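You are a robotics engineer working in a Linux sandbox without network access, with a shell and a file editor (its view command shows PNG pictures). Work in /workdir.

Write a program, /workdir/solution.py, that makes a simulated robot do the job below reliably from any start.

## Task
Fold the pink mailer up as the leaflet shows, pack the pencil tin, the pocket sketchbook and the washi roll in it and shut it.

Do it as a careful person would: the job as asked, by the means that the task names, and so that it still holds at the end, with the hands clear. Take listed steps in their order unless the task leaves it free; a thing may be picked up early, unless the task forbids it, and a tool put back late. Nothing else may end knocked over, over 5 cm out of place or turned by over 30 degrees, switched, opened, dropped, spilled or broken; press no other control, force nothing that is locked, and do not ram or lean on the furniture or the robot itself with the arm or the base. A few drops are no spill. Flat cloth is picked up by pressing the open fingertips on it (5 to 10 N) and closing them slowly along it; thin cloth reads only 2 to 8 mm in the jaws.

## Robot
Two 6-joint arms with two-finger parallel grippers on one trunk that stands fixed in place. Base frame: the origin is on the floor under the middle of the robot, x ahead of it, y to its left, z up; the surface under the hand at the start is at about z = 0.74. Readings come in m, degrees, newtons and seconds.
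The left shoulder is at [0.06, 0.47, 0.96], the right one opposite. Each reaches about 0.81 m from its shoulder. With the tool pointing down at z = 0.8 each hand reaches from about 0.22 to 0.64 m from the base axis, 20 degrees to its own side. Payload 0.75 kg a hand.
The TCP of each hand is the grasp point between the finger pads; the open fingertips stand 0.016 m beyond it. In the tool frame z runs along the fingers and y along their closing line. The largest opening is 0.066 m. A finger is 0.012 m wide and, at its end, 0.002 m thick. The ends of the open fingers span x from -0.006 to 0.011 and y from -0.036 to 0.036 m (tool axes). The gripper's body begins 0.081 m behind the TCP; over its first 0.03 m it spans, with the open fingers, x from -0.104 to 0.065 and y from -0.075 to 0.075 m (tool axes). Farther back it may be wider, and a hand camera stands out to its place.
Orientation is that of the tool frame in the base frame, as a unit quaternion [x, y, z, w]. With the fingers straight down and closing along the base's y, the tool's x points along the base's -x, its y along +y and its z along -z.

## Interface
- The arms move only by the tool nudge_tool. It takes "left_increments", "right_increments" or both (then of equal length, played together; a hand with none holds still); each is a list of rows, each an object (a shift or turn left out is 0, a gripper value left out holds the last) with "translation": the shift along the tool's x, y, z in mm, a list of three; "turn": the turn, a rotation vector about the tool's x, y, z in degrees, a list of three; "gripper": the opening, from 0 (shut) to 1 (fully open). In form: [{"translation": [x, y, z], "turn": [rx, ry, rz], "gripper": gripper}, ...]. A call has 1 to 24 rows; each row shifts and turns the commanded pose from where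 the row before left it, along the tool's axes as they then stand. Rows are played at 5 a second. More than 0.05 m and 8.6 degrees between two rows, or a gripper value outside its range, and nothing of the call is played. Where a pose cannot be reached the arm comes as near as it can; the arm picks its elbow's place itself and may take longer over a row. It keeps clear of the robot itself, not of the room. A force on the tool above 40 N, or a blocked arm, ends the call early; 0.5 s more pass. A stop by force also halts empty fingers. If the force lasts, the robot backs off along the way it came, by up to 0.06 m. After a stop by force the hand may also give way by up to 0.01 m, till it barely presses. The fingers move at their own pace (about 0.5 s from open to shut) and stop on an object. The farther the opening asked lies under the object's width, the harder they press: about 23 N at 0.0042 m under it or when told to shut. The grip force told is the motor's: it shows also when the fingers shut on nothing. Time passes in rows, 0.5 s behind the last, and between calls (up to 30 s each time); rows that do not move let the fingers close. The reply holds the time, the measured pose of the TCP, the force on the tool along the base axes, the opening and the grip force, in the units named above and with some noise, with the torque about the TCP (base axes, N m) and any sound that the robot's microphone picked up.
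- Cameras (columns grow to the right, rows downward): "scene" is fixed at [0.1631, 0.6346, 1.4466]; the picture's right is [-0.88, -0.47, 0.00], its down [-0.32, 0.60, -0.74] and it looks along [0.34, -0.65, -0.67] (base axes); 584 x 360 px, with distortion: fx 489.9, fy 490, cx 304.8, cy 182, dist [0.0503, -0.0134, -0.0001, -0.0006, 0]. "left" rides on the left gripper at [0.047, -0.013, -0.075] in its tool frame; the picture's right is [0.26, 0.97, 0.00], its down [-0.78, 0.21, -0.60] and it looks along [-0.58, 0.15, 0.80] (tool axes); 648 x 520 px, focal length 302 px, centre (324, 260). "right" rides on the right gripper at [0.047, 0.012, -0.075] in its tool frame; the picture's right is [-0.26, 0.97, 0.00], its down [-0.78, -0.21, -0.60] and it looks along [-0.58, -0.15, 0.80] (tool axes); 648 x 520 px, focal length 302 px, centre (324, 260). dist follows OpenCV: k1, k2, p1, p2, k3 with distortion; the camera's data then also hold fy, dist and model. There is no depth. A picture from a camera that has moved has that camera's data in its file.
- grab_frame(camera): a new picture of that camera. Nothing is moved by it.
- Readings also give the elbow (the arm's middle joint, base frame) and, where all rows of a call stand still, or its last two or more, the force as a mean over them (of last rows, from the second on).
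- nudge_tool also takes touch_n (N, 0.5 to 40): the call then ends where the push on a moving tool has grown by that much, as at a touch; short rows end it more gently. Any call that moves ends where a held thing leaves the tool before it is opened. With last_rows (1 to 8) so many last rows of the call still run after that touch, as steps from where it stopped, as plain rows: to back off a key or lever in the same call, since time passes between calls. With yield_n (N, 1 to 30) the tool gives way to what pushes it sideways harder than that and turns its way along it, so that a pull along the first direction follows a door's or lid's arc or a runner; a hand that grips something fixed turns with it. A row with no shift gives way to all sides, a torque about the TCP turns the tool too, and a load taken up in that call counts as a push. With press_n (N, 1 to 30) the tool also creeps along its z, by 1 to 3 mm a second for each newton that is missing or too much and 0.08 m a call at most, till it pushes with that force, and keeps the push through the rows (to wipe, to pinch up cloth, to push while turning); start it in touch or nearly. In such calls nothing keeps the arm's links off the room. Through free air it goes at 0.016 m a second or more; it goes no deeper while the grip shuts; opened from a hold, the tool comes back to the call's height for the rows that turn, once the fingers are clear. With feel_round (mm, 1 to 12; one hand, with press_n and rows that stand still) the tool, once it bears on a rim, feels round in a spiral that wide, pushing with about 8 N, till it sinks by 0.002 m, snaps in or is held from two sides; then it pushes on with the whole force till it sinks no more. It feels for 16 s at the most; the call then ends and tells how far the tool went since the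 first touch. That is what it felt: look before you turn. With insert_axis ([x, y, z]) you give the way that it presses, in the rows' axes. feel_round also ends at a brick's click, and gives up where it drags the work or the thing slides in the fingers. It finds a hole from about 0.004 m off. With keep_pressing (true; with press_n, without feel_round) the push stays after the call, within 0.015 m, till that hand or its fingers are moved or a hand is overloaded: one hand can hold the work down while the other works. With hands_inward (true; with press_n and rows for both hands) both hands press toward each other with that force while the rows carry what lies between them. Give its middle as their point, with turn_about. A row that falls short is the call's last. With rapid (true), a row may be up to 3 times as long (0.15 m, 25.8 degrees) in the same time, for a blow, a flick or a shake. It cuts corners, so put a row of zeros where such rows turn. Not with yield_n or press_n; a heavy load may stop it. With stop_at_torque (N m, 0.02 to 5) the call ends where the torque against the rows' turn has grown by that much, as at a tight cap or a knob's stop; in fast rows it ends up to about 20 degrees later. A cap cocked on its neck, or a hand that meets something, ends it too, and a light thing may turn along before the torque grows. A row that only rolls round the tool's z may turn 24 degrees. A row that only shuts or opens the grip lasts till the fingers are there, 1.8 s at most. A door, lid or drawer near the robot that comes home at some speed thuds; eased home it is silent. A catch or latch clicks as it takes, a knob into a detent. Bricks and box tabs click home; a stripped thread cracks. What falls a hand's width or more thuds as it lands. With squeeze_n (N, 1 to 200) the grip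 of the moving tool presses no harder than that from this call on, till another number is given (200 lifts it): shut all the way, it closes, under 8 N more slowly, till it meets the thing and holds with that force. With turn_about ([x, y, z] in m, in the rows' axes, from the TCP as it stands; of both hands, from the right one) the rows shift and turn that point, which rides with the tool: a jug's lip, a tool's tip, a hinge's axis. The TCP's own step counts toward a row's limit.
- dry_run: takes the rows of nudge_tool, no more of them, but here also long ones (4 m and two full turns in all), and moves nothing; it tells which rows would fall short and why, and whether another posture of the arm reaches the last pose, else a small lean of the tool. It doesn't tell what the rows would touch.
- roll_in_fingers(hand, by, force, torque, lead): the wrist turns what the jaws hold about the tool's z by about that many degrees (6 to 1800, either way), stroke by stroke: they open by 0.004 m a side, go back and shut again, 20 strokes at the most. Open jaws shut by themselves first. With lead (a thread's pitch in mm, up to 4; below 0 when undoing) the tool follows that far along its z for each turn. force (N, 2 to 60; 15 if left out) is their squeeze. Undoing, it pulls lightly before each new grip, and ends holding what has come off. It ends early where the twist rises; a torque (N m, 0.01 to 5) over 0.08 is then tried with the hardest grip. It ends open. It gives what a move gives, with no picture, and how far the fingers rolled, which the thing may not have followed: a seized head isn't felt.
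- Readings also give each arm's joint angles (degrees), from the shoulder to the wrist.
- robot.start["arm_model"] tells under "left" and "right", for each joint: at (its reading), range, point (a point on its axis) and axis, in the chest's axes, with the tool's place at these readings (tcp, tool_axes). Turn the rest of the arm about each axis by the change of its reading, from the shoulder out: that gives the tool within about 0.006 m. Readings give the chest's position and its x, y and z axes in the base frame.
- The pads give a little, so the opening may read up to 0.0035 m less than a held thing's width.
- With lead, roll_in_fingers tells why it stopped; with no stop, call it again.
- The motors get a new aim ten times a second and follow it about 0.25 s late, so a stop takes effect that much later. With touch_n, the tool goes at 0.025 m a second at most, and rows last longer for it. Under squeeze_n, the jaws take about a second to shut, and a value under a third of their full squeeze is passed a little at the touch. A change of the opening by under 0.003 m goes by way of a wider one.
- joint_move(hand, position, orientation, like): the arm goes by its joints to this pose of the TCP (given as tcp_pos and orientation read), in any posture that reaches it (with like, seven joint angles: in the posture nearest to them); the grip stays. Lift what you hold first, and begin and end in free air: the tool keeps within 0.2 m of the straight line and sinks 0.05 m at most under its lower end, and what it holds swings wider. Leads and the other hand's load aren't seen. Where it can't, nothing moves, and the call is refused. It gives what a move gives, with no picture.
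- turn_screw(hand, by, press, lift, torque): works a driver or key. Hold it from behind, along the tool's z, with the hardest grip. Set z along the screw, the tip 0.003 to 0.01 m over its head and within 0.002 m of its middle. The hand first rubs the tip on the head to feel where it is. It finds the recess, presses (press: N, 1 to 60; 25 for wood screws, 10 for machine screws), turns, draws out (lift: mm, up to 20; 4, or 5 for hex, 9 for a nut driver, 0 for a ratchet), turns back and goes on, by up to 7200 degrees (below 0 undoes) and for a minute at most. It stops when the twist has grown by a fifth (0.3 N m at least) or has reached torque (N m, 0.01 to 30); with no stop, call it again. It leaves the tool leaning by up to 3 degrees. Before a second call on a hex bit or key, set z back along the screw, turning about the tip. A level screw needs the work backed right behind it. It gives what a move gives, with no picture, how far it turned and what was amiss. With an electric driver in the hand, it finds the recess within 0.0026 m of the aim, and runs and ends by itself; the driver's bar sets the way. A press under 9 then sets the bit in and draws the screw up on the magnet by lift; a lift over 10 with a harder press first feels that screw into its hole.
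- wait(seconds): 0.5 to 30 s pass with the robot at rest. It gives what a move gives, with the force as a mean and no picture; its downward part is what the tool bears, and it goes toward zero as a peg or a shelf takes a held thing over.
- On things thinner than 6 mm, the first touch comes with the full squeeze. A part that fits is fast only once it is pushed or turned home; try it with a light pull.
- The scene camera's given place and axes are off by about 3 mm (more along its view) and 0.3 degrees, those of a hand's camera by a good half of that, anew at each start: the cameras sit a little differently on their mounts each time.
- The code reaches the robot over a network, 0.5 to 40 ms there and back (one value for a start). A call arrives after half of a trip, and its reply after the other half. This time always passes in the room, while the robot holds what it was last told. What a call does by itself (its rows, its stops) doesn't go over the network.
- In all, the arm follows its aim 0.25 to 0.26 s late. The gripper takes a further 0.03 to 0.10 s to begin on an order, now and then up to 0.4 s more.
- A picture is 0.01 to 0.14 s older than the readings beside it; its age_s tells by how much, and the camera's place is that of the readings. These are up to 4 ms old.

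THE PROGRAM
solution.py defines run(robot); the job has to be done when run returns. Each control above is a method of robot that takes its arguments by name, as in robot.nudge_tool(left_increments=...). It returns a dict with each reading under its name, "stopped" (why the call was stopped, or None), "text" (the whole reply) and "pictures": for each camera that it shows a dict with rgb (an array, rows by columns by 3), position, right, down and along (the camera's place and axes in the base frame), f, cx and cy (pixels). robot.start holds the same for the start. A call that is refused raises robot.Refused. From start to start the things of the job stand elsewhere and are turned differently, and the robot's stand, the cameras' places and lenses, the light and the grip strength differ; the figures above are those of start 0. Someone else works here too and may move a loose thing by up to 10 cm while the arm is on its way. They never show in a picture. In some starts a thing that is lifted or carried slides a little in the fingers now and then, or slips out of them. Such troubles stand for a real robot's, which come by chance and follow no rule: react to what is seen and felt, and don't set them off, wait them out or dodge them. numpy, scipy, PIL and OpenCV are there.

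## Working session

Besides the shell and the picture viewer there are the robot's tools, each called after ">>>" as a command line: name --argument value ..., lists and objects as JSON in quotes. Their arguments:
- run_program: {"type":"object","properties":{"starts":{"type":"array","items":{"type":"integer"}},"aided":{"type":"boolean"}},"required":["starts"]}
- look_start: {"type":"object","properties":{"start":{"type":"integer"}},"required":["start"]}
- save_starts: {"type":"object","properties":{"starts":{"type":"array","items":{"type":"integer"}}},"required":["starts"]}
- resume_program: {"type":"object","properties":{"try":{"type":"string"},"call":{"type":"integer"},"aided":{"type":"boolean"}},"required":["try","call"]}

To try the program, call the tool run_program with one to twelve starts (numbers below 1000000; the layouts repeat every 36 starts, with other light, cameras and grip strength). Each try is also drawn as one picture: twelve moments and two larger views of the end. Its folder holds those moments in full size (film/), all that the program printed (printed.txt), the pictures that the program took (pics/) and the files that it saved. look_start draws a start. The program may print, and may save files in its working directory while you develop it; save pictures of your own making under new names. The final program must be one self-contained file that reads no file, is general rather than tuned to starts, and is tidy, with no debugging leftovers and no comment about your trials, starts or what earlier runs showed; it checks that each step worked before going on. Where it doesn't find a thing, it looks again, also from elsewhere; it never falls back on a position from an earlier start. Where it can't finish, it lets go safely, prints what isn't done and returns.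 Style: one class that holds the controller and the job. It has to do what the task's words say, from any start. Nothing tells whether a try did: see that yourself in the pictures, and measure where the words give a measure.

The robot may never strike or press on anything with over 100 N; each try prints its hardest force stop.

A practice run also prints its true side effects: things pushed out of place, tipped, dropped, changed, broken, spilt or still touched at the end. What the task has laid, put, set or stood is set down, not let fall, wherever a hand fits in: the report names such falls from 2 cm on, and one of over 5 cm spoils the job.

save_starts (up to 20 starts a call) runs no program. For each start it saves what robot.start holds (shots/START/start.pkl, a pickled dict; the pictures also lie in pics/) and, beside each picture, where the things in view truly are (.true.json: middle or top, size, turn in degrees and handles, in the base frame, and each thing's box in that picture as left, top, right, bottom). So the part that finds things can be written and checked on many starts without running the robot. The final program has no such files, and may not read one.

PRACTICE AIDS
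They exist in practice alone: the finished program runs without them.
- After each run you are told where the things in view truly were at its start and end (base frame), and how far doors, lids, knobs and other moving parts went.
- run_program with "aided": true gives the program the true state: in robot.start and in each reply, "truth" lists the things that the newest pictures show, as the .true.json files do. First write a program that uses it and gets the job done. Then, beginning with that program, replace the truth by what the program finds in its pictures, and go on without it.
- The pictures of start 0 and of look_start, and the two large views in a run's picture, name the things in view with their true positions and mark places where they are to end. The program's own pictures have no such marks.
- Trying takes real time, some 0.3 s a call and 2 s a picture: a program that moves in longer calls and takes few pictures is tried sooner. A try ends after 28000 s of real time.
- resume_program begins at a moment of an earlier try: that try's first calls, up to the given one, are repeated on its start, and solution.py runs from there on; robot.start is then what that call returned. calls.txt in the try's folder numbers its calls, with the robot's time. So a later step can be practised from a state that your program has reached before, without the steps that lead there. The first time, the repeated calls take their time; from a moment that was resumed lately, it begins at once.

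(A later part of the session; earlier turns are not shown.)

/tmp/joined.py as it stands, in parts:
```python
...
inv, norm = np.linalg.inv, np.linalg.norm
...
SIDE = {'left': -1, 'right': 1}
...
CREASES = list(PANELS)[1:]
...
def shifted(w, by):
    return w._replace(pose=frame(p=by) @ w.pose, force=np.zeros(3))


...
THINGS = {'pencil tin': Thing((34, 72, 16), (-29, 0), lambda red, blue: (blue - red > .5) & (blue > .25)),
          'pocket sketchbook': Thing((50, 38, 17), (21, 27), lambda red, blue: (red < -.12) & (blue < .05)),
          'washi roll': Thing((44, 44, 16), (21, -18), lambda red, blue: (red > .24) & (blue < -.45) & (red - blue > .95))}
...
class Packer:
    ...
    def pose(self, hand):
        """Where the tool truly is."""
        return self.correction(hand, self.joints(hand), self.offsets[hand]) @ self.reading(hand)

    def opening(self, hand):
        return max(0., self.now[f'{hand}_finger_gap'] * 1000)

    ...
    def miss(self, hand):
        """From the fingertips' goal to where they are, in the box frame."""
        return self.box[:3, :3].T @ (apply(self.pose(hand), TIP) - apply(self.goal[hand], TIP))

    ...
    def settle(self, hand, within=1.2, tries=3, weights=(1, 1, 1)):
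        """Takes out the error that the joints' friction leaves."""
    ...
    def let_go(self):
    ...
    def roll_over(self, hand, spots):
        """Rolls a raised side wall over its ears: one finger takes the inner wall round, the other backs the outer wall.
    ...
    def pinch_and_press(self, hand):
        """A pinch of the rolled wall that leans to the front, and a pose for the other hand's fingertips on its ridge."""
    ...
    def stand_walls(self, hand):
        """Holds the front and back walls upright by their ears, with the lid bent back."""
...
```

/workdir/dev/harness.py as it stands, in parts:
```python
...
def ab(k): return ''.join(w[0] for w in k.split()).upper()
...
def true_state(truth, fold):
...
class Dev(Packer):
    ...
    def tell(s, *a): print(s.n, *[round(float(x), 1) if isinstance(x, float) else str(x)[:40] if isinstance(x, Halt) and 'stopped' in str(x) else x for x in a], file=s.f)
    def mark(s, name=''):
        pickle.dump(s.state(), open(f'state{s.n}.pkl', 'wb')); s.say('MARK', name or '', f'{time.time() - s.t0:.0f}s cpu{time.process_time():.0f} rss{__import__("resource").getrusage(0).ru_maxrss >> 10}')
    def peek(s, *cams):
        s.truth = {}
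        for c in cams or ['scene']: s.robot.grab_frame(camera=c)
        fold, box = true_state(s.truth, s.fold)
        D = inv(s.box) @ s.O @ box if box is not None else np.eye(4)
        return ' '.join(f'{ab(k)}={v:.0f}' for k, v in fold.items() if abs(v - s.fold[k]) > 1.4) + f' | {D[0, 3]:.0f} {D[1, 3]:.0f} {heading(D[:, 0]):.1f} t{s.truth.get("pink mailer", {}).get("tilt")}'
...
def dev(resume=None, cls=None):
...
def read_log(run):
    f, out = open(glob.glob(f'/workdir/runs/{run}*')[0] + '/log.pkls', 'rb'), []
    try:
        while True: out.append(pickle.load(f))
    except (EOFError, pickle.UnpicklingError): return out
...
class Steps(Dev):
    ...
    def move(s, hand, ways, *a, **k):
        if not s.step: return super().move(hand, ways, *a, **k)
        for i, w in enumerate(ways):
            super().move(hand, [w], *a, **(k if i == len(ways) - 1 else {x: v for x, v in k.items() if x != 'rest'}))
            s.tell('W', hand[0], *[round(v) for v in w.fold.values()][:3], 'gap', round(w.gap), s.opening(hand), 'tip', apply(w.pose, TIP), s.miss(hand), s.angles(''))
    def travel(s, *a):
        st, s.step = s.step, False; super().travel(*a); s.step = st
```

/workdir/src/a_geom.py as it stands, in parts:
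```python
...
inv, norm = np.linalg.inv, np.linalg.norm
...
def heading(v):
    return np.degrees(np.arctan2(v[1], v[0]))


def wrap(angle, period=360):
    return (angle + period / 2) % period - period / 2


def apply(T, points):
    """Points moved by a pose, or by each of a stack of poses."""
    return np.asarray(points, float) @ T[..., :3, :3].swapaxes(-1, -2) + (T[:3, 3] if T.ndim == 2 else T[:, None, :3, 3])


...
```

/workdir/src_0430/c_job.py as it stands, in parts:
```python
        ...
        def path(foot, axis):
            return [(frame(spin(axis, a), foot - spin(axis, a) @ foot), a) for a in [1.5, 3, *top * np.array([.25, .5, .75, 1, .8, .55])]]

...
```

```bash
cd /workdir; for s in 0 1 3 4 7 9 12 13 18; do echo "== $s"; grep -a " rolled \| seat \| seated \| released \|click\|STOP\| pinched .*\]$" runs/118_start$s/out.txt | awk '$2=="rolled"{p=1} $2=="pack"{p=0} p' | grep -v "^[0-9]* pinched [12]\." | cut -c1-110 | sed 's/ [LR][FB]E=[0-9]*//g; s/\(seat [-0-9.]* \[[^]]*\] \[[^]]*\]\).*/\1/' | head -18; done
```

```text
== 0
360 rolled 32.9 [-1.8  2.9 -1.1] LIW=92 LOW=88 LWT=68 BW=91 FW=86
360 seat 2.1 [-80.   0.  32.] [  0.   64.3 -76.6]
362 pinched 8.3 [1.5 3.5 0.3]
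366 released 8.8 [0.8 2.3 0.5] LIW=116 LOW=90 LWT=63 FW=80 BW=90
375 seated 0 26 28.8 [-1.  -1.7 -1.7] LIW=113 LOW=90 LWT=67 BW=81 FW=80
379 seated -3 6 1.9 [ 4.2 -4.8 -9.5] LIW=114 LOW=90 LWT=66 BW=81 FW=81
387 seated 3 26 29.3 [-1.7 -0.3  0.9] LIW=111 LOW=90 LWT=69 BW=81 FW=81
== 1
404 rolled 32.9 [-0.9  2.8  2.1] LIW=95 LOW=91 LWT=60 FW=91 BW=80
404 seat 3.5 [-80.   8.  32.] [  0.   64.3 -76.6]
405 STOP row 4 (left hand): the held thing left the tool; the commanded pose is now
407 pinched 8.0 [ 0.6 -0.8 -0.6]
411 released 8.0 [ 0.5 -0.7 -0.1] LIW=120 LOW=90 LWT=60 FW=87 BW=79
422 seated 0 26 30.0 [-2.8 -2.1  1.7] LIW=116 LOW=90 LWT=64 BW=80 FW=87
432 seated -3 31 29.1 [ 0.9 -2.7 -4.3] LIW=102 LWT=78 LOW=90 BW=81 FW=81
433 NOTE heard: click
484 rolled 32.9 [ 0.4  1.8 -0.6] RIW=72 ROW=89 RWT=83 BW=82 FW=82
484 seat 4.1 [80.  8. 32.] [  0.   71.9 -69.5]
486 pinched 8.2 [ 0.7  0.9 -0.7]
490 released 8.9 [ 0.2 -0.4  0.1] RIW=111 ROW=90 RWT=69 FW=82 BW=82
498 NOTE heard: click
499 seated 0 21 25.9 [ 1.7 -2.7  1.4] RIW=100 ROW=90 RWT=80 BW=82 FW=82
== 3
332 rolled 32.6 [-1.9  1.8  0.1] LIW=88 LOW=90 LWT=70 FW=91 BW=82
332 seat 5.2 [-80.   8.  32.] [  0.   64.3 -76.6]
334 pinched 8.1 [ 1.9  0.4 -0.2]
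338 released 8.1 [-0.3 -0.4  0.5] LIW=115 LOW=90 LWT=64 FW=90 BW=81
348 seated 0 26 30.0 [-1.9 -1.6  2.6] LIW=111 LOW=90 LWT=69 BW=81 FW=81
352 seated -3 6 1.2 [ 2.9 -3.6 -8.3] LIW=112 LOW=90 LWT=68 BW=81 FW=81
359 seated 3 21 27.3 [-1.4  0.6  3.7] LIW=110 LWT=70 LOW=90 BW=81 FW=81
398 rolled 32.2 [-2.8  2.1 -0. ] LIW=103 LOW=88 LWT=56 BW=90 FW=90
398 seat -2.7 [-80.   8.  32.] [  0.   64.3 -76.6]
400 pinched 8.3 [1.4 0.1 0.2]
404 released 8.3 [0.7 0.1 0.9] LIW=119 LOW=90 LWT=61 FW=90 BW=90
412 seated 0 21 28.7 [-1.8 -1.3  2.2] LIW=108 LWT=72 LOW=90 BW=81 FW=81
417 seated -3 6 1.9 [  6.4  -3.2 -10.6] LIW=111 LWT=69 LOW=90 BW=81 FW=81
424 seated 3 21 27.9 [-1.  -0.8  2.7] LWT=73 LIW=107 LOW=90 BW=81 FW=81
511 rolled 30.7 [-4.   0.5 -1.2] LIW=104 LOW=89 LWT=58 BW=91 FW=85
511 seat -0.6 [-80.  -8.  32.] [  0.   64.3 -76.6]
513 pinched 8.0 [ 1.4 -0.7  0.6]
517 released 8.0 [-1.2 -1.5  0.7] LIW=118 LOW=90 LWT=62 FW=84 BW=90
== 4
325 rolled 32.8 [-2.4  1.4  1.4] LIW=92 LOW=90 LWT=66 FW=91 BW=87
325 seat 0.5 [-80.  -8.  32.] [  0.   53.  -84.8]
327 pinched 8.3 [ 1.1 -0.7  0.4]
331 released 8.9 [ 0.5 -1.   0.8] LIW=116 LOW=90 LWT=63 FW=91 BW=80
343 seated 0 31 30.3 [ 1.5 -3.9 -3.5] LIW=109 LOW=90 LWT=71 BW=81 FW=81
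349 seated -3 11 2.1 [  2.7  -6.7 -13.4] LIW=111 LOW=90 LWT=69 BW=81 FW=81
357 seated 3 26 30.6 [-1.8 -0.7  0.6] LIW=107 LWT=73 LOW=90 BW=81 FW=81
== 7
315 rolled 32.9 [-0.9  1.7  0.3] LIW=56 LOW=89 LWT=98 BW=87 FW=90
315 seat 2.6 [-80.   8.  32.] [  0.   64.3 -76.6]
316 STOP row 4 (left hand): the held thing left the tool; the commanded pose is now
318 pinched 17.1 [ 3.  -2.5  1.1]
== 9
332 rolled 32.7 [-0.5  3.1  2.1] LIW=55 LOW=89 LWT=97 BW=89 FW=85
332 seat 5.8 [-80.   0.  32.] [  0.   64.3 -76.6]
334 pinched 13.0 [0.9 1.4 1.7]
361 rolled 32.1 [-3.4  2.9 -0.2] LIW=83 LOW=88 LWT=76 BW=87 FW=89
361 seat 3.0 [-80.   0.  32.] [  0.   64.3 -76.6]
363 pinched 8.6 [-0.5  0.8  2.1]
367 released 8.6 [-0.1  0.4  2.5] LIW=109 LOW=90 LWT=71 FW=88 BW=85
376 seated 0 21 27.9 [-2.1 -0.5  1. ] LIW=108 LOW=90 LWT=72 BW=84 FW=87
384 NOTE heard: click
385 seated -3 31 30.9 [ 0.8 -1.9 -4.2] LIW=99 LOW=90 LWT=81 BW=84 FW=87
434 rolled 32.6 [1.3 2.1 1.9] RIW=63 ROW=89 RWT=92 BW=84
434 seat 2.7 [80.  0. 32.] [  0.   64.3 -76.6]
436 pinched 8.6 [-1.5  0.9  3.2]
440 released 9.0 [-1.2  1.3  3.6] RIW=108 ROW=90 RWT=72 FW=86 BW=84
445 NOTE heard: click
447 seated 0 11 15.0 [0.6 0.8 0.2] RWT=90 RIW=90 ROW=90 BW=84 FW=86
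467 STOP row 6 (left hand): the held thing left the tool; the commanded pose is now
== 12
337 rolled 32.6 [-0.9  2.3  3.2] LIW=54 LOW=89 LWT=98 BW=87 FW=86
337 seat 2.5 [-80.   0.  32.] [  0.   64.3 -76.6]
339 pinched 8.8 [ 1.  -0.1  2.5]
343 released 8.4 [ 0.2 -0.1  2.6] LIW=110 LWT=70 LOW=90 FW=84 BW=86
353 NOTE heard: click
354 seated 0 21 23.4 [ 1.1 -3.3 -2.6] LWT=90 LIW=90 LOW=90 BW=86 FW=84
407 rolled 32.8 [ 1.7 -0.3  2.5] RIW=62 ROW=89 RWT=92 BW=85
407 seat 4.0 [80.  8. 32.] [  0.   71.9 -69.5]
409 pinched 8.3 [0.9 1.  3.7]
413 released 8.3 [0.6 1.  4.2] RIW=110 ROW=90 RWT=70 FW=84 BW=85
422 NOTE heard: click
423 seated 0 26 30.1 [ 2.1 -1.7 -2.3] RWT=92 RIW=89 ROW=90 BW=85 FW=84
== 13
355 rolled 32.5 [0.5 2.4 2.7] LIW=54 LOW=89 LWT=98 BW=90 FW=87
355 seat 2.1 [-80.   0.  32.] [  0.   64.3 -76.6]
357 pinched 14.6 [ 3.3 -0.4  2.7]
384 rolled 32.6 [-2.8  3.7 -0.1] LIW=77 LOW=88 LWT=81 BW=89 FW=86
384 seat 5.0 [-80.   8.  32.] [  0.   71.9 -69.5]
386 pinched 11.4 [2.1 2.3 2.9]
390 released 9.2 [1.2 2.5 3.1] LIW=109 LOW=90 LWT=71 BW=87 FW=81
398 NOTE heard: click
399 seated 0 26 29.3 [-1.1 -1.8 -1.3] LIW=99 LWT=82 LOW=90 BW=82 FW=82
448 rolled 33.0 [1.1 2.1 0.4] RIW=70 ROW=89 RWT=85 BW=82
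448 seat 4.7 [80.  0. 32.] [  0.   64.3 -76.6]
450 pinched 8.4 [0.5 2.6 0.9]
454 released 8.4 [0.2 1.9 1.6] RIW=110 ROW=90 RWT=70 FW=82 BW=82
464 NOTE heard: click
465 seated 0 26 25.4 [-2.2 -4.3 -4.7] RIW=98 ROW=90 RWT=82 BW=82 FW=82
== 18
337 rolled 33.1 [-1.9  2.9  1. ] LIW=57 LOW=89 LWT=98 BW=89 FW=87
337 seat 5.3 [-80.   8.  32.] [  0.   64.3 -76.6]
339 pinched 8.8 [-0.2 -2.8 -0.2]
343 released 9.0 [-1.2 -0.4  0.8] LIW=109 LOW=90 LWT=71 FW=81 BW=88
351 NOTE heard: click
352 seated 0 21 24.6 [-2.4 -2.7  0.8] LIW=100 LOW=90 LWT=80 BW=82 FW=82
402 rolled 32.6 [1.1 2.7 2.1] RIW=70 ROW=89 RWT=85 BW=82
402 seat 5.7 [80.  0. 32.] [  0.   64.3 -76.6]
404 pinched 8.5 [-0.1  1.1  1.8]
408 released 8.5 [-0.   1.1  2.2] RIW=110 ROW=90 RWT=70 FW=82 BW=82
418 seated 0 26 30.4 [1.7 0.2 2. ] RIW=108 ROW=90 RWT=72 BW=82 FW=82
427 seated -3 26 27.4 [-0.1 -1.2 -1.8] RIW=106 ROW=90 RWT=74 BW=82 FW=82
435 seated 3 26 30.5 [ 0.3 -0.   2.1] RIW=103 ROW=90 RWT=77 BW=82 FW=82
457 rolled 29.8 [ 5.3  0.9 -2. ] RIW=104 ROW=90 RWT=76 BW=82
457 seat 5.3 [80.  0. 32.] [  0.   64.3 -76.6]
459 pinched 8.4 [ 0.6  1.7 -0. ]
463 released 8.4 [1.3 0.9 0.4] RIW=105 ROW=90 RWT=75 FW=82 BW=82
473 seated 0 26 30.6 [ 1.9 -1.   1.8] RIW=105 ROW=90 RWT=76 BW=82 FW=82
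```

```bash
cd /workdir; grep -a "MARK" runs/118_start3/out.txt | sed -n 14,22p | cut -c1-60; ./o 118_start3 332 349 | cut -c1-170; sed -n 1,75p src/a_geom.py | grep -n -i "wall\|CARD\|TIP\|STIFF" | cut -c1-200
```

```text
200 MARK folding the right front ear 374s cpu19 rss408
217 MARK folding the left back ear 411s cpu21 rss408
235 MARK folding the right back ear 447s cpu22 rss408
252 MARK STAGE roll the left wall over 481s cpu24 rss408
252 MARK folding the left outer wall 481s cpu24 rss408
271 MARK  532s cpu26 rss408
286 MARK locking the left wall 558s cpu27 rss408
286 MARK  558s cpu27 rss408
296 MARK  572s cpu27 rss408
332 rolled 32.6 [-1.9 1.8 0.1] LIW=88 LOW=90 LWT=70 LFE=90 LBE=89 FW=91 BW=82
332 seat 5.2 [-80. 8. 32.] [0. 64.3 -76.6] [-76. 36. 68.5] [-51.2 -13.7 -84.8] [-85.9 8.2 50.5]
333 . l 4 F [0.6 -1.3 1.8] ask [0. 0. 0.] tip [-73.7 5.9 31.3] miss [1.3 -2.1 -0.7] gap 21.9 bias [-0.1 -0.1 -0.1]
334 . l 7 F [3.5 -7. -5.1] ask [0. 0. 0.] tip [-78.1 8.4 31.8] miss [1.9 0.4 -0.2] gap 8.1 bias [-0.1 -0.1 -0.1]
334 pinched 8.1 [1.9 0.4 -0.2]
335 . r 3 F [2.6 2.2 -3.8] ask [0. 0. 0.] tip [60.3 -1.5 67.1] miss [-1.1 0.7 0.7] gap 20.1 bias [-0.2 -0.1 0. ]
336 . r 3 F [3.5 2. -2.8] ask [0. 0. 0.] tip [99.7 -1.7 122.2] miss [-0.3 1.8 1.5] gap 20.1 bias [-0.2 -0.1 0. ]
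337 . l 3 F [1.8 -4.5 -4. ] ask [0. 0. 0.] tip [-80.3 7.6 32.5] miss [-0.3 -0.4 0.5] gap 8.1 bias [-0.1 -0.1 -0.1]
338 released 8.1 [-0.3 -0.4 0.5] LIW=115 LOW=90 LWT=64 LFE=90 LBE=90 FW=90 BW=81
338 travel right 15 14 29
339 . r 24 F [-3.8 -2.3 0.4] ask [0. 0. 0.] tip [46.7 4.6 164.5] miss [92.3 -39.7 33.2] gap 13.0 bias [-0.2 -0.1 0. ]
340 . r 24 F [-6.1 -4.4 0.2] ask [0. 0. 0.] tip [-21.2 33.7 140.4] miss [24.4 -10.6 9.1] gap 4.8 bias [-0.2 -0.1 0. ]
341 . r 9 F [-5.3 -4.5 0.1] ask [0. 0. 0.] tip [-45.5 45.1 131.4] miss [0.1 0.9 0. ] gap 0.1 bias [-0.2 -0.1 0. ]
342 . r 7 F [-3.6 -4.5 0.7] ask [0. 0. 0.] tip [-76.6 36.5 78.2] miss [-0.4 0.5 0.7] gap 0.1 bias [-0.1 -0.1 0. ]
343 . r 3 F [0.8 -1. 10.9] ask [-0. 1.2 -6. ] tip [-78.3 35.7 70.8] miss [-2.1 -0.3 3.3] gap 0.1 bias [-0.1 -0.1 0. ]
344 . r 2 F [1.1 -1.9 17.5] ask [-0. 2.2 -11. ] tip [-78.7 35.9 70.6] miss [-2.5 -0.1 3.1] gap 0.1 bias [-0.1 -0.1 0. ]
345 . r 2 F [1.4 -1.3 20.5] ask [-0.1 3.2 -16. ] tip [-78.7 35.5 70.4] miss [-2.5 -0.5 2.9] gap 0.1 bias [-0.1 -0.1 0. ]
346 . r 2 F [0.3 -3.1 25. ] ask [-0.1 4.2 -21. ] tip [-78.4 34.7 70.3] miss [-2.1 -1.3 2.8] gap 0.1 bias [-0.1 -0.1 0. ]
347 . r 2 F [-1.3 -3.5 29.8] ask [-0.1 5.2 -26. ] tip [-78.2 34.4 70.1] miss [-1.9 -1.6 2.6] gap 0.1 bias [-0.1 -0.1 0. ]
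348 seated 0 26 30.0 [-1.9 -1.6 2.6] LIW=111 LOW=90 LWT=69 LFE=90 LBE=90 BW=81 FW=81
349 . r 2 F [2.4 1.7 -3.2] ask [0. 0. 0.] tip [-77.3 34.2 76.9] miss [-1. -1.8 -0.6] gap 0.1 bias [-0.1 -0.1 0. ]
3:Box frame: origin under the middle of the base, x to the right side wall, y to the lid, z up.
31:STIFFNESS = np.array([1150, 4600, 4000, 900, 1100, 200.])  # N mm a degree
32:TIP, OPEN = np.array([4., 0, 16]), 66.
```

```bash
cd /workdir; cat > dev/exp1.py <<'E'
from harness import *
def log(s,what,*a):
    s.peek(); t={ab(k):v['now'] for k,v in s.truth.items() if k in CREASES}
    s.tell('X',what,*a,'gap',s.opening(s.ph),'grip',float(s.now[s.ph+'_grasp_force']),' '.join(f'{k}={t[k]:.1f}' for k in (s.ph[0].upper()+x for x in('OW','WT','IW')) if k in t),' '.join(f'{k}={t[k]:.1f}' for k in('FW','BW') if k in t),'clicks',s.clicks)
def press(s,hand,w,off,side,forces=(6,11,16,21,26)):
    along=-SIDE[hand]*X; over=shifted(w,Z*9+along*off); c=s.clicks
    s.move(hand,[over],50); s.settle(hand,1.2,3,(1,.3,0))
    for force in forces:
        s.move(hand,[shifted(over,-10*Z)._replace(force=force*(side*along-Z))],25,rest=1)
        log(s,'press',off,force,norm(s.now[hand+'_force']),s.miss(hand))
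        if s.clicks>c or norm(s.now[hand+'_force'])>29 or s.miss(hand)[2]<-7: break
    return over
E
cat > solution.py <<'E'
import sys; sys.path.insert(0,'/workdir/dev')
from exp1 import *
def job(s):
    s.ph='left'
    s.stand_walls('right'); s.roll_over('left',()); s.mark('rolled')
    pinch,pr=s.pinch_and_press('left')
    s.move('left',[shifted(pinch,5*X)._replace(gap=22)],40); log(s,'22')
    s.move('left',[pinch._replace(gap=16)],10,rest=2); log(s,'16')
    s.move('left',[pinch._replace(gap=12)],10,rest=2); log(s,'12')
    s.move('left',[pinch],10,rest=6,squeeze_n=4); log(s,'sq4')
    s.let_go(); log(s,'let go',s.miss('left'))
    s.travel('right',shifted(pr,12*Z-60*pr.pose[:3,2]))
    s.mark('ready')
    over=press(s,'right',shifted(pr,X*s.miss('left')[0]),0,0)
    s.move('right',[over],40); log(s,'off')
run=dev(('118_start3',286))(job)
E
```

```text
(no output)
```

>>> resume_program --try "118_start3" --call 286 --aided true

```text
start 3: the program ran to its end; ended at 642 s after 71 calls; force stops 0; side effects: parcel left side is still touched; parcel left inner is still touched; picture: runs/119_start3/film.png
truly, at the start (base frame, m): pink mailer middle [0.305, -0.163, 0.741], turned -70.0 degrees; pencil tin middle [0.482, 0.173, 0.754], turned -85.0 degrees; pink mailer inside top [0.309, -0.162, 0.743], turned -70.0 degrees; pocket sketchbook middle [0.328, 0.174, 0.754], turned -6.0 degrees; washi roll middle [0.406, 0.174, 0.754], turned -90.0 degrees; pink mailer back wall middle [0.384, -0.135, 0.741], turned to -0.0 degrees (shut 90.0, open 0.0); order board middle [0.406, 0.174, 0.745], turned -90.0 degrees; pink mailer left outer wall middle [0.267, -0.055, 0.741], turned to -0.0 degrees (shut 90.0, open 0.0); pink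 mailer left back ear middle [0.348, -0.039, 0.741], turned to 0.0 degrees (shut 90.0, open 0.0); pink mailer front wall middle [0.227, -0.191, 0.741], turned to 0.0 degrees (shut 90.0, open 0.0); pink mailer right back ear middle [0.417, -0.232, 0.741], turned to 0.0 degrees (shut 90.0, open 0.0); pink mailer right outer wall middle [0.344, -0.271, 0.741], turned to -0.0 degrees (shut 90.0, open 0.0); pink mailer left wall top middle [0.255, -0.022, 0.741], turned to -0.0 degrees (shut 90.0, open 0.0); pink mailer left front ear middle [0.194, -0.094, 0.741], turned to -0.0 degrees (shut 90.0, open 0.0); pink mailer lid middle [0.46, -0.108, 0.741], turned to -0.0 degrees (shut 90.0, open 0.0); pink mailer left lid wing middle [0.428, -0.018, 0.741], turned to 0.0 degrees (shut 90.0, open 0.0)
truly, at the end (base frame, m): pink mailer middle [0.344, -0.058, 0.742], turned -89.0 degrees; pencil tin middle [0.482, 0.173, 0.754], turned -85.0 degrees; pink mailer inside top [0.348, -0.058, 0.743], turned -89.0 degrees; pocket sketchbook middle [0.328, 0.174, 0.754], turned -6.0 degrees; washi roll middle [0.406, 0.174, 0.754], turned -90.0 degrees; pink mailer left wall top middle [0.343, 0.022, 0.807], turned to 57.3 degrees (shut 90.0, open 0.0); pink mailer left inner wall middle [0.343, 0.018, 0.778], turned to 119.7 degrees (shut 90.0, open 0.0); pink mailer left outer wall middle [0.343, 0.025, 0.773], turned to 90.3 degrees (shut 90.0, open 0.0); pink mailer left front ear middle [0.309, 0.021, 0.775], turned to 89.9 degrees (shut 90.0, open 0.0); pink mailer left back ear middle [0.386, 0.023, 0.778], turned to 90.0 degrees (shut 90.0, open 0.0); pink mailer left lid wing middle [0.468, 0.039, 0.813], turned to 0.2 degrees (shut 90.0, open 0.0); pink mailer back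 wall middle [0.409, -0.057, 0.77], turned to 66.0 degrees (shut 90.0, open 0.0); pink mailer front wall middle [0.288, -0.059, 0.772], turned to 80.1 degrees (shut 90.0, open 0.0); pink mailer lid middle [0.47, -0.056, 0.813], turned to -50.0 degrees (shut 90.0, open 0.0); pink mailer right back ear middle [0.389, -0.136, 0.778], turned to 92.0 degrees (shut 90.0, open 0.0); pink mailer right front ear middle [0.311, -0.139, 0.775], turned to 89.8 degrees (shut 90.0, open 0.0)
truly, parts that move: pink mailer back wall turns from 90 (shut) to 0 (open) degrees: -0 at the start, -0.3 to 144.8 on the way, 66 at the end; pink mailer left outer wall turns from 90 (shut) to 0 (open) degrees: -0 at the start, -0.2 to 90.7 on the way, 90.3 at the end; pink mailer left back ear turns from 90 (shut) to 0 (open) degrees: 0 at the start, -14.6 to 154.8 on the way, 90 at the end; pink mailer front wall turns from 90 (shut) to 0 (open) degrees: 0 at the start, 0 to 140.6 on the way, 80.1 at the end; pink mailer right back ear turns from 90 (shut) to 0 (open) degrees: 0 at the start, -14.1 to 169.9 on the way, 92 at the end; pink mailer right outer wall turns from 90 (shut) to 0 (open) degrees: -0 at the start, -0.1 to 4.1 on the way, 0.7 at the end; pink mailer left wall top turns from 90 (shut) to 0 (open) degrees: -0 at the start, -1.1 to 57.3 on the way, 57.3 at the end; pink mailer left front ear turns from 90 (shut) to 0 (open) degrees: -0 at the start, -7.2 to 167.3 on the way, 89.9 at the end
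```

```bash
cd /workdir; grep -a " X \|MARK\| rolled\|STOP\|Error\|HALT" runs/119_start3/out.txt | cut -c1-150
```

```text
286 MARK  0s cpu1 rss104
296 MARK  13s cpu2 rss132
332 rolled 32.6 [-0.   2.5  1.7] LIW=101 LOW=91 LWT=53 LFE=99 LBE=92 FW=92 BW=66
332 MARK rolled 88s cpu4 rss135
334 X 22 gap 22.2 grip 1.0 LOW=90.4 LWT=52.3 LIW=107.6 FW=91.5 BW=66.5 clicks 0
336 X 16 gap 18.6 grip 1.6 LOW=90.4 LWT=52.0 LIW=114.3 FW=91.5 BW=66.4 clicks 0
338 X 12 gap 12.6 grip 2.9 LOW=90.4 LWT=52.6 LIW=119.9 FW=91.5 BW=66.4 clicks 0
340 X sq4 gap 12.5 grip 2.4 LOW=90.3 LWT=52.6 LIW=120.2 FW=91.5 BW=66.4 clicks 0
343 X let go [ 2.2 -1.4  2.1] gap 12.5 grip 2.8 LOW=90.3 LWT=52.5 LIW=120.1 FW=80.3 BW=66.4 clicks 0
344 MARK ready 108s cpu5 rss135
347 X press 0 6 10.4 [-1.   2.   1.8] gap 12.8 grip 3.1 LOW=90.3 LWT=52.6 LIW=119.8 FW=80.1 BW=66.3 clicks 0
349 X press 0 11 15.3 [-1.2  2.2  1.7] gap 12.8 grip 3.0 LOW=90.2 LWT=53.3 LIW=119.3 FW=80.1 BW=66.3 clicks 0
351 X press 0 16 20.0 [-0.9  2.2  1.5] gap 12.7 grip 2.4 LOW=90.1 LWT=54.5 LIW=118.4 FW=80.1 BW=66.2 clicks 0
353 X press 0 21 27.5 [-0.1  1.4  1. ] gap 10.0 grip 6.5 LOW=90.3 LWT=56.9 LIW=119.6 FW=80.1 BW=66.2 clicks 0
355 X press 0 26 31.6 [-0.1  1.4  1. ] gap 10.0 grip 4.2 LOW=90.3 LWT=57.1 LIW=119.5 FW=80.1 BW=66.1 clicks 0
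357 X off gap 9.9 grip 4.2 LOW=90.3 LWT=57.3 LIW=119.7 FW=80.1 BW=66.0 clicks 0
357 MARK end 124s cpu5 rss135
```

```bash
cd /workdir; ./f 119_start3 | grep -v " X " | cut -c1-150; echo; for s in 0 1 3 4 7 9 12 13 18; do echo "== $s"; ./f 118_start$s | awk '/braced/{p=1} /rolled/{print; exit} p' | cut -c1-120 | sed 's/ L\(OW\|WT\|IW\|FE\|BE\)=[-0-9]*//g' ; done
```

```text
290 braced 116 0.1 [2.4 -0.7 -1.3] FW=93 BW=60 LFE=89 LBE=82
296 (337,-52,-92) d(2,-11,-2) FW=73 RFE=85
301 braced 116 0.1 [-6.1 -13.8 -5.7] BW=93 FW=68
307 (343,-55,-90) d(3,6,2) FW=68 BW=73 RLW=29
313 braced 116 22.8 [-2.7 0.4 2.6] FW=93 BW=79
318 (344,-56,-89) d(1,1,1) FW=93 BW=79 RFE=94(!97) RBE=96
320 lid [2.2 1.8 5.6]
325 (344,-56,-89) d(-0,0,-0) FW=93 BW=80 L=-51 RLW=24(!28)
327 braced 17.1 [-2.8 2.5 4.7] FW=93 BW=67 LFE=89 LBE=82 LIW=20
332 rolled 32.6 [-0. 2.5 1.7] LIW=101 LOW=91 LWT=53 LFE=99 LBE=92 FW=92 BW=66
332 seat 5.2 [-80. 0. 32.] [0. 53. -84.8] [-76. 36. 68.5] [-62.1 -16.6 -76.6] [78.4 -13.2 -60.7]

== 0
316 braced 116 0.2 [3.3 0.7 0.3] FW=93 BW=60
322 (337,-48,-91) d(1,-8,-1) FW=72 RFE=81
327 braced 116 0.1 [-0.5 2.2 -0.6] BW=93 FW=72
333 (342,-51,-88) d(3,5,3) BW=71 RLW=14
339 braced 116 22.2 [-0.9 1.1 0.7] BW=91 FW=85
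344 (343,-52,-88) d(1,0,0) FW=88 BW=91
347 lid [5.7 -1.6 2.3]
352 (343,-52,-88) d(-0,0,-0) FW=87 BW=92 L=-53
354 braced 20.3 [-1.3 0.8 0.1] BW=92 FW=86
360 rolled 32.9 [-1.8 2.9 -1.1] BW=91 FW=86
== 1
295 braced 116 0.1 [2.8 2.3 -1.4] FW=93 BW=59
301 (341,-51,-92) d(2,-6,-1) FW=73(!19) RFE=83
305 braced 116 0.0 [0.3 2.5 -1.1] BW=93 FW=72
311 (344,-53,-88) d(2,3,3) BW=71(!19) RLW=19
315 braced 116 22.9 [-0.5 0.9 0.8] BW=85 FW=82
320 (345,-53,-88) d(0,0,0) FW=83 BW=85
323 lid [5. -2.6 3.9]
328 (344,-53,-89) d(-0,-0,-0) FW=84 BW=86 L=-54(!18)
330 braced 16.3 [-1.7 0.4 0.9] BW=89 FW=86
337 rolled 33.1 [-1.9 2.9 1. ] BW=89 FW=87
== 3
290 braced 116 0.0 [2.9 0.7 -1. ] FW=93 BW=60
296 (337,-52,-92) d(1,-10,-1) FW=73 RFE=85
301 braced 116 0.2 [-5.8 -13.7 -5.1] BW=93 FW=70
307 (342,-54,-90) d(2,6,2) FW=69 BW=73
313 braced 116 22.8 [-3.3 0.6 2.5] FW=90 BW=80
318 (344,-55,-89) d(1,2,1) FW=91 BW=81 L=9 RFE=95 RBE=94
320 lid [2.2 1.6 5.9]
325 (344,-55,-89) d(-0,0,-0) FW=91 BW=81 L=-51 RBE=99 RLW=22(!27)
327 braced 20.5 [-2.5 3.4 4.6] FW=91 BW=81
332 rolled 32.6 [-1.9 1.8 0.1] FW=91 BW=82
== 4
292 braced 116 0.0 [-1. 1.9 -0.8] BW=93 FW=64
298 (346,-76,-87) d(2,1,3) BW=72(!1)(!19) RLW=15
304 braced 118 18.5 [0.2 -0.8 -0.6] FW=92 BW=87
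309 (346,-77,-87) d(1,-0,0) FW=94 BW=88 RFE=93(!96)
312 lid [2.9 -2.4 5. ]
317 (346,-76,-87) d(-1,-0,0) FW=93 BW=88 L=-51(!19) RFE=97 RBE=97 RLW=10(!15)
319 braced 17.5 [-1.5 -0.5 -1.4] FW=93 BW=87
325 rolled 32.8 [-2.4 1.4 1.4] FW=91 BW=87
== 7
274 braced 116 0.2 [1.8 2.4 -0.2] FW=93 BW=59
280 (335,-53,-92) d(2,-9,-2) FW=72 RFE=87
284 braced 116 0.0 [0.4 2. -0.3] BW=93 FW=72
290 (338,-56,-89) d(3,3,3) BW=71 RLW=17
294 braced 116 23.2 [1. 1.3 1.3] FW=89 BW=86
299 (338,-56,-89) d(1,0,0) FW=91 BW=88 RFE=89(!93)
302 lid [3.1 -0.7 4.8]
307 (339,-57,-89) d(0,1,-0) FW=90 BW=87 L=-52 RFE=90(!94) RBE=94
309 braced 21.5 [0.4 1.7 1. ] FW=90 BW=87
315 rolled 32.9 [-0.9 1.7 0.3] BW=87 FW=90
== 9
290 braced 116 0.1 [4.4 1.4 -1.6] FW=93 BW=56
296 (342,-53,-91) d(2,-6,-1) FW=73 RFE=84
300 braced 116 0.0 [1.1 2.2 -2.1] BW=93 FW=73
306 (343,-55,-88) d(2,1,3) BW=72 RLW=21
311 braced 116 22.6 [-0.3 2. 0.6] BW=85 FW=81
316 (343,-55,-88) d(0,-0,0) FW=82 BW=86
319 lid [5.1 -0.4 4.1]
324 (344,-55,-88) d(0,1,-0) FW=82 BW=86 L=-54 RLW=27(!21)
326 braced 17.1 [-2.1 0.9 1.7] BW=88 FW=85
332 rolled 32.7 [-0.5 3.1 2.1] BW=89 FW=85
== 12
293 braced 116 0.0 [3.7 2.2 0.4] FW=93 BW=60
299 (341,-53,-91) d(2,-9,-1) FW=73(!1)(!20) RFE=84
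303 braced 116 0.0 [1.8 0.9 -1.2] BW=93 FW=72
309 (340,-56,-87) d(3,-0,4) BW=72(!1)(!20) RLW=16
315 braced 116 22.1 [4. 0.9 0.8] BW=86 FW=85
320 (341,-57,-87) d(1,1,-0) FW=86 BW=88 RBE=88(!91)
323 lid [4.9 0.4 2.9]
328 (341,-56,-87) d(-0,0,-0) FW=86 BW=87 L=-53 RBE=93
330 braced 21.2 [3.2 1.2 1.4] BW=87 FW=86
337 rolled 32.6 [-0.9 2.3 3.2] BW=87 FW=86
== 13
310 braced 116 0.0 [3.3 0.7 -2.9] FW=93 BW=59
316 (335,-48,-91) d(2,-9,-1) FW=72 RFE=83(!79)
322 braced 116 0.0 [-0.4 -0.4 -1.2] BW=93 FW=72
328 (340,-50,-88) d(1,5,2) BW=71 RBE=83
333 braced 116 22.6 [0.3 1.2 0.5] BW=89 FW=86
338 (340,-50,-88) d(0,1,0) FW=87 BW=90 L=-2 RLW=18
341 lid [3.8 -2.2 3.1]
346 (341,-50,-88) d(-1,0,-0) FW=87 BW=90 L=-54
348 braced 20.9 [-0.1 1. 0.1] BW=90 FW=87
355 rolled 32.5 [0.5 2.4 2.7] BW=90 FW=87
== 18
295 braced 116 0.1 [2.8 2.3 -1.4] FW=93 BW=59
301 (341,-51,-92) d(2,-6,-1) FW=73(!19) RFE=83
305 braced 116 0.0 [0.3 2.5 -1.1] BW=93 FW=72
311 (344,-53,-88) d(2,3,3) BW=71(!19) RLW=19
315 braced 116 22.9 [-0.5 0.9 0.8] BW=85 FW=82
320 (345,-53,-88) d(0,0,0) FW=83 BW=85
323 lid [5. -2.6 3.9]
328 (344,-53,-89) d(-0,-0,-0) FW=84 BW=86 L=-54(!18)
330 braced 16.3 [-1.7 0.4 0.9] BW=89 FW=86
337 rolled 33.1 [-1.9 2.9 1. ] BW=89 FW=87
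```

```bash
cd /workdir; for s in 9 13 18; do echo "== $s"; ./f 118_start$s | awk '/wing pressed/{p=1} p' | cut -c1-130 | sed 's/ [LR]\(OW\|WT\|IW\|FE\|BE\)=[-0-9]*\((![-0-9]*)\)\?//g' | head -24; (cd dev; python t70.py 118_start$s | tail -8 | cut -c1-150); done; cat dev/t70.py; cat f
```

```text
== 9
567 wing pressed 8.7 [7.5 5.3 -3.5] RLW=172 LLW=0 L=-48 TF=70 BW=84
575 wing pressed 9.4 [-7.2 6.2 -1.8] RLW=172 LLW=172 L=-49 TF=70 BW=84
584 (337,-5,-91) d(-2,1,-2) L=-52 TF=70 LLW=101 RLW=104
590 pinched 1.4 [1.7 1.2 -1.1]
598 (350,-0,-94) d(0,-0,0) FW=85 RLW=104
609 lowered [0.1 1.5 -1.7] LLW=100 RLW=103 L=68 TF=70
614 (349,1,-94) d(-1,-1,-0) L=18
622 on lid [-0.5 6.8 7.4] LLW=102 TF=96 L=81 RLW=103 FW=85 BW=91
624 shut 49.0 [-0.3 5.1 6.2] LLW=106 TF=97 L=82 RLW=103 FW=90 BW=91
633 (349,-0,-94) d(1,0,0) L=85(!77) TF=88(!100)
633 FINISHED
633 pink mailer [-0.   0.2  1. ] 0.4 0 [166. 103.   3.]
633 pencil tin [-45.9  -3.5  11. ] 96.4 0 [72. 34. 16.]
614 inside [-0.3  4.2  3. ] -0.6 None [122.  76.]
632 pocket sketchbook [17.4 27.3 11. ] 269.4 0 [38. 50. 17.]
632 washi roll [ 12.3 -21.1  11. ] 173.4 0 [44. 44. 16.]
614 order board [-181.1   13.4    5. ] 2.4 0 [140. 240.  10.]
31 mailer leaflet [124.8 343.2 133. ] 4.4 0 [420. 193. 265.]
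== 13
584 wing pressed 8.8 [6.5 5.9 -2.1] RLW=172 LLW=0 L=-49 TF=72 BW=82
592 wing pressed 9.4 [-8. 6.6 -2. ] RLW=172 LLW=172 L=-50 TF=72 BW=82
601 (336,0,-91) d(0,-1,-1) L=-52 TF=72 LLW=101 RLW=104
606 pinched 2.3 [-0.4 -0.2 0.2]
615 (349,1,-94) d(-1,-1,0) FW=83 RLW=104
624 lowered [0.7 1.7 0.8] LLW=100 RLW=103 L=75 TF=72
629 (348,2,-94) d(-1,-1,-0) BW=84 L=27
637 on lid [2.8 -0.6 -2.7] LLW=100 TF=81 FW=82 L=98
639 shut 45.6 [2.8 -1. -2.7] LLW=100 TF=82 FW=86 L=97 RLW=103
648 (345,3,-94) d(-1,-3,0) BW=79 L=91(!87) TF=87
660 on lid [4.2 -1.8 -2.4] FW=86 TF=78 LLW=100 L=100 RLW=103
662 shut 41.1 [4.4 -0.2 -2.4] TF=78 FW=86 LLW=100 L=100 RLW=103
672 (353,1,-92) d(2,8,1) BW=83 L=90 TF=87
682 on lid [2.5 -1.4 -2.6] FW=86 TF=78 LLW=100 L=100 RLW=103
684 shut 42.0 [2.9 -1.5 -2.5] TF=80 FW=88 LLW=100 L=98 RLW=103
694 (353,2,-92) d(-1,0,0) BW=82 L=93(!90) TF=84(!87)
694 (353,2,-92) d(-1,0,0) BW=82 L=93(!90) TF=84(!87)
700 (353,2,-92) d(-1,-5,-1) BW=82 L=90 TF=37(!87) RLW=99(!103)
700 AGAIN shutting the lid: it did not hold
705 (353,3,-92) d(-1,-0,0) TF=49(!87) RLW=99(!103)
705 (353,3,-92) d(-1,-0,0) TF=49(!87) RLW=99(!103)
710 (353,3,-92) d(-1,0,-0) L=108(!90) TF=50(!87) RLW=100(!103)
710 (353,3,-92) d(-1,0,-0) L=108(!90) TF=50(!87) RLW=100(!103)
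715 (353,1,-92) d(1,-4,-0) L=117(!90) TF=59(!87) RLW=106(!103)
799 pink mailer [-0.3 -0.   1. ] 0.0 0 [166. 103.   3.]
799 pencil tin [-39.2  -3.4  11. ] 88.0 0 [72. 34. 16.]
629 inside [ 0.7 -2.   3. ] -3.0 None [122.  76.]
647 pocket sketchbook [24.1 17.9 11. ] 87.0 0 [38. 50. 17.]
647 washi roll [ 15.7 -28.5  11. ] 87.0 0 [44. 44. 16.]
797 order board [-246.9   68.4    5. ] 180.0 0 [140. 240.  10.]
778 mailer leaflet [ 46.8 369.9 133. ] -6.0 0 [420. 193. 265.]
== 18
641 wing pressed 8.7 [8.8 6. -3.6] RLW=172 LLW=0 L=-49 TF=72 BW=82
649 wing pressed 9.3 [-5.8 5.8 -1.2] RLW=172 LLW=172 L=-50 TF=72 BW=82
658 (334,-9,-89) d(-5,-1,-1) L=-53 TF=73 LLW=101 RLW=104
664 pinched 1.9 [1.3 0.5 -0.9]
673 (349,0,-94) d(-0,-1,0) FW=83 RLW=104
682 lowered [2.3 1.6 -1. ] LLW=100 RLW=103 L=68 TF=72
687 (350,0,-94) d(0,0,-0) L=18
693 on lid [0.9 5.9 8.6] LLW=102 TF=95 RLW=103 L=81 FW=82
695 shut 48.3 [0.8 4.2 7.5] LLW=106 TF=98 RLW=103 L=82 FW=90
704 (350,-0,-94) d(0,0,0) L=81 TF=84(!96) LLW=104(!111)
715 on lid [1.4 0.8 -1.5] FW=89 TF=88 LLW=130 L=92 RLW=103 BW=91
717 shut 44.7 [1.4 1.4 -1.7] L=92 TF=88 FW=89 LLW=130 RLW=103 BW=91
726 (350,-1,-94) d(1,-0,-0) L=86 TF=87(!92) LLW=104(!117)
726 FINISHED
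726 pink mailer [-0.2  0.2  1. ] 0.4 0 [166. 103.   3.]
726 pencil tin [-47.4   2.4  11. ] 100.4 0 [72. 34. 16.]
687 inside [0.5 4.2 3. ] -0.6 None [122.  76.]
703 pocket sketchbook [16.2 28.2 11. ] 267.4 0 [38. 50. 17.]
703 washi roll [ 11.1 -21.2  11. ] 180.4 0 [44. 44. 16.]
726 order board [-213.1  109.8    5. ] -7.6 0 [140. 240.  10.]
717 mailer leaflet [ 70.  403.1 133. ] 7.4 0 [420. 193. 265.]
import sys
from harness import *
log=read_log(sys.argv[1])
last={}
for r in log:
    for k,t in r['truth'].items():
        if k not in CREASES: last[k]=(r['n'],t)
    box=true_state(r['truth'],r['state']['fold'])[1] if 'pink mailer' in r['truth'] else None
    if box is not None: B=box
for k,(n,t) in last.items():
    print(n,k,apply(inv(B),np.array(t.get('centre',t.get('top')))*1000), round(t.get('yaw',0)-heading(B[:,0]),1), t.get('tilt'), np.array(t.get('size',[0]))*1000)
#!/bin/bash
# f run : short log
/workdir/o $1 | grep -v "MARK\|place \[\|carried\|slide " | sed 's/ err .* TILT/ TILT/; s/ err .*//; s/LOOK [0-9/]* //' | cut -c1-140
```

```bash
cd /workdir/dev; cat > t72.py <<'E'
import sys
from harness import *
for run in sys.argv[1:]:
    print(run); last={}; B=None
    for r in read_log(run+'/'):
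        if 'pink mailer' in r['truth']: B=true_state(r['truth'],r['state']['fold'])[1]; tilt=r['truth']['pink mailer']['tilt']
        out=''
        for k in THINGS:
            t=r['truth'].get(k)
            if t and B is not None and 'pink mailer' in r['truth']:
                p=apply(inv(B),np.array(t['centre'])*1000)
                if abs(p[0])<85 and abs(p[1])<60 and (k not in last or norm(p-last[k])>2): last[k]=p; out+=f' {k[:6]} {p.round(0)} {wrap(t["yaw"]-heading(B[:,0])):.0f}'
        if out: print('  ',r['n'],out,tilt)
E
sed -i "s#glob.glob(f'/workdir/runs/{run}\*')\[0\] + '/log.pkls'#sorted(glob.glob(f'/workdir/runs/{run}*'.replace('/*', '')))[0] + '/log.pkls'#" harness.py; python t72.py 118_start9 118_start13 118_start18 118_start3 118_start12 117_start2; cat ../o; ../f 118_start9 | awk '/ pack /{p=1} /wing pressed/{exit} p' | cut -c1-110; grep -n "THINGS = " -A4 ../src/a_geom.py; grep -n "lid wing\|tuck flap" ../src/a_geom.py | cut -c1-200
```

```text
118_start9
   494  pencil [-27.  -6.  11.] 90 0
   512  pencil [-43.  -6.  11.] 100 pocket [18. 28. 11.] -90 0
   533  pencil [-47.  -5.  11.] 97 washi  [ 13. -19.  11.] 175 0
   548  pencil [-48.  -4.  13.] 97 washi  [ 13. -19.  13.] 175 2
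   567  pocket [18. 26. 13.] -91 2
   582  pencil [-47.  -4.  11.] 97 pocket [19. 26. 11.] -91 washi  [ 13. -21.  11.] 173 0
118_start13
   491  pencil [-29.  -2.  11.] 90 0
   509  pencil [-32.  -4.  11.] 91 pocket [23. 25. 11.] 90 0
   549  pencil [-39.  -3.  11.] 88 washi  [ 17. -21.  11.] 90 0
   584  pencil [-39.  -3.  13.] 89 pocket [23. 24. 14.] 90 washi  [ 18. -22.  15.] 90 2
   592  washi  [ 16. -22.  13.] 89 1
   599  pencil [-39.  -3.  11.] 88 pocket [23. 23. 11.] 89 washi  [ 17. -23.  11.] 89 0
118_start18
   564  pencil [-27.  -0.  11.] 90 0
   586  pencil [-46.   0.  11.] 107 pocket [17. 28. 11.] -92 0
   606  pencil [-50.   2.  11.] 100 washi  [ 10. -20.  11.] -178 0
   621  pocket [15. 29. 12.] -91 1
   641  pencil [-50.   1.  13.] 100 washi  [ 11. -21.  14.] -179 2
   656  pencil [-50.   1.  11.] 100 washi  [ 11. -21.  11.] -179 0
   693  pocket [17. 28. 11.] -93 0
   695  pencil [-48.   2.  11.] 100 0
118_start3
   616  pencil [-28.  -2.  11.] 90 0
   638  pencil [-33.  -1.  11.] 92 pocket [24. 24. 11.] -90 0
   660  pencil [-37.  -0.  11.] 88 washi  [ 19. -22.  11.] -80 0
   683  pencil [-36.   0.  14.] 89 pocket [24. 23. 13.] -90 washi  [ 20. -21.  15.] -80 3
   692  pencil [-36.  -0.  11.] 89 washi  [ 20. -22.  12.] -81 0
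   707  pocket [25. 22. 11.] -92 washi  [ 18. -23.  11.] -83 0
   723  pencil [-36.  -2.  11.] 90 0
   749  washi  [ 19. -25.  11.] -83 0
118_start12
   469  pencil [-29.  -2.  11.] 89 0
   492  pencil [-44.   3.  11.] 85 pocket [19. 25. 11.] -90 0
   513  washi  [ 14. -19.  11.] -156 0
   548  pocket [19. 24. 13.] -91 washi  [ 14. -19.  13.] -156 1
   564  pocket [20. 24. 11.] -91 washi  [ 14. -20.  11.] -157 0
   578  pencil [-43.   1.  11.] 86 0
117_start2
   530  pencil [-27.  -1.  11.] 89 0
   550  pencil [-37.  -2.  11.] 96 pocket [21. 26. 11.] 89 0
   572  pencil [-39.  -1.  11.] 95 washi  [ 17. -16.  11.] 133 0
   604  pocket [21. 26. 14.] 89 washi  [ 18. -16.  14.] 132 1
   611  washi  [ 17. -19.  12.] 131 1
   618  pocket [21. 25. 11.] 88 0
#!/bin/bash
# o run [from to] : log without routine lines; with a range everything
d=$(ls -d /workdir/runs/${1}* | tail -1)
if [ -n "$2" ]; then awk -v a=$2 -v b=$3 '$1>=a && $1<=b' $d/out.txt; else grep -v -E '^[0-9]+ (\.|travel|tool|room|measure|nip|closed|plan|hold|find) ' $d/out.txt; fi | sed 's/array//g; s/np.float64//g; s/  */ /g; s/\[ /[/g; s/ cpu[0-9]*//'
459 pack pencil tin 4.5 [17.3 1.2 -98.5] [0. 17.4 -98.5]
462 again 3.2 [0.3 1.8 0. ]
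466 gripped 33.2 [0.6 0. 0.8]
467 STOP row 6 (left hand): the held thing left the tool; the commanded pose is now
467 TROUBLE stopped in row 6 (left hand): the held t
472 (338,-0,-91) d(-0,-0,-0) LWT=86(!90) RWT=86(!89) RIW=94(!90)
475 pack pencil tin 4.7 [17.4 0.2 -98.5] [0. 17.4 -98.5]
478 again 3.0 [-0.6 -0.1 0. ]
484 gripped 33.3 [2.9 0.9 -0.6]
491 put 33.3 [0.7 -2.4 -0.5]
499 pack pocket sketchbook 4.2 [-2.3 -17.2 -98.5] [0. 17.4 -98.5]
501 again 2.0 [-0.1 -0.5 0. ]
504 gripped 48.7 [-0.7 0.5 -0.7]
509 put 48.7 [1.2 0.2 1.2]
517 pack washi roll 6.0 [0. 0. -100.] [0. 0. -100.]
519 again 1.4 [-0.5 -0.3 0. ]
522 gripped 42.9 [-1. -1.1 -2.3]
530 put 42.9 [-1.5 -1.2 -0.2]
540 (336,-7,-90) d(7,-2,1) LWT=86(!90) LIW=94(!89) RWT=86(!89) RIW=94(!90)
548 lid held 1.7 [1.3 3.2 0.6] LLW=0 L=-48 BW=84 TF=-1 RLW=21
555 pinched 2.3 [0.7 1.7 0. ]
558 bent 2.6 [2.5 1.4 3.8] LLW=0 RLW=-31 TF=132 L=-46 BW=84
219:              'tuck flap': ('lid', (0, 214.4), Y, both([(67.3, 214.4), (67.3, 252), (64.4, 261), (57.7, 267.3), (49, 270.5)]))}
224:                ('lid wing', 'lid', 72, placed(wing, s)),
237:EDGES = {'front wall': [(30, -114.3), (-30, -114.3)], 'right lid wing': [(125.8, 174)],
239:LID = ('lid', 'tuck flap', 'left lid wing', 'right lid wing')
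```

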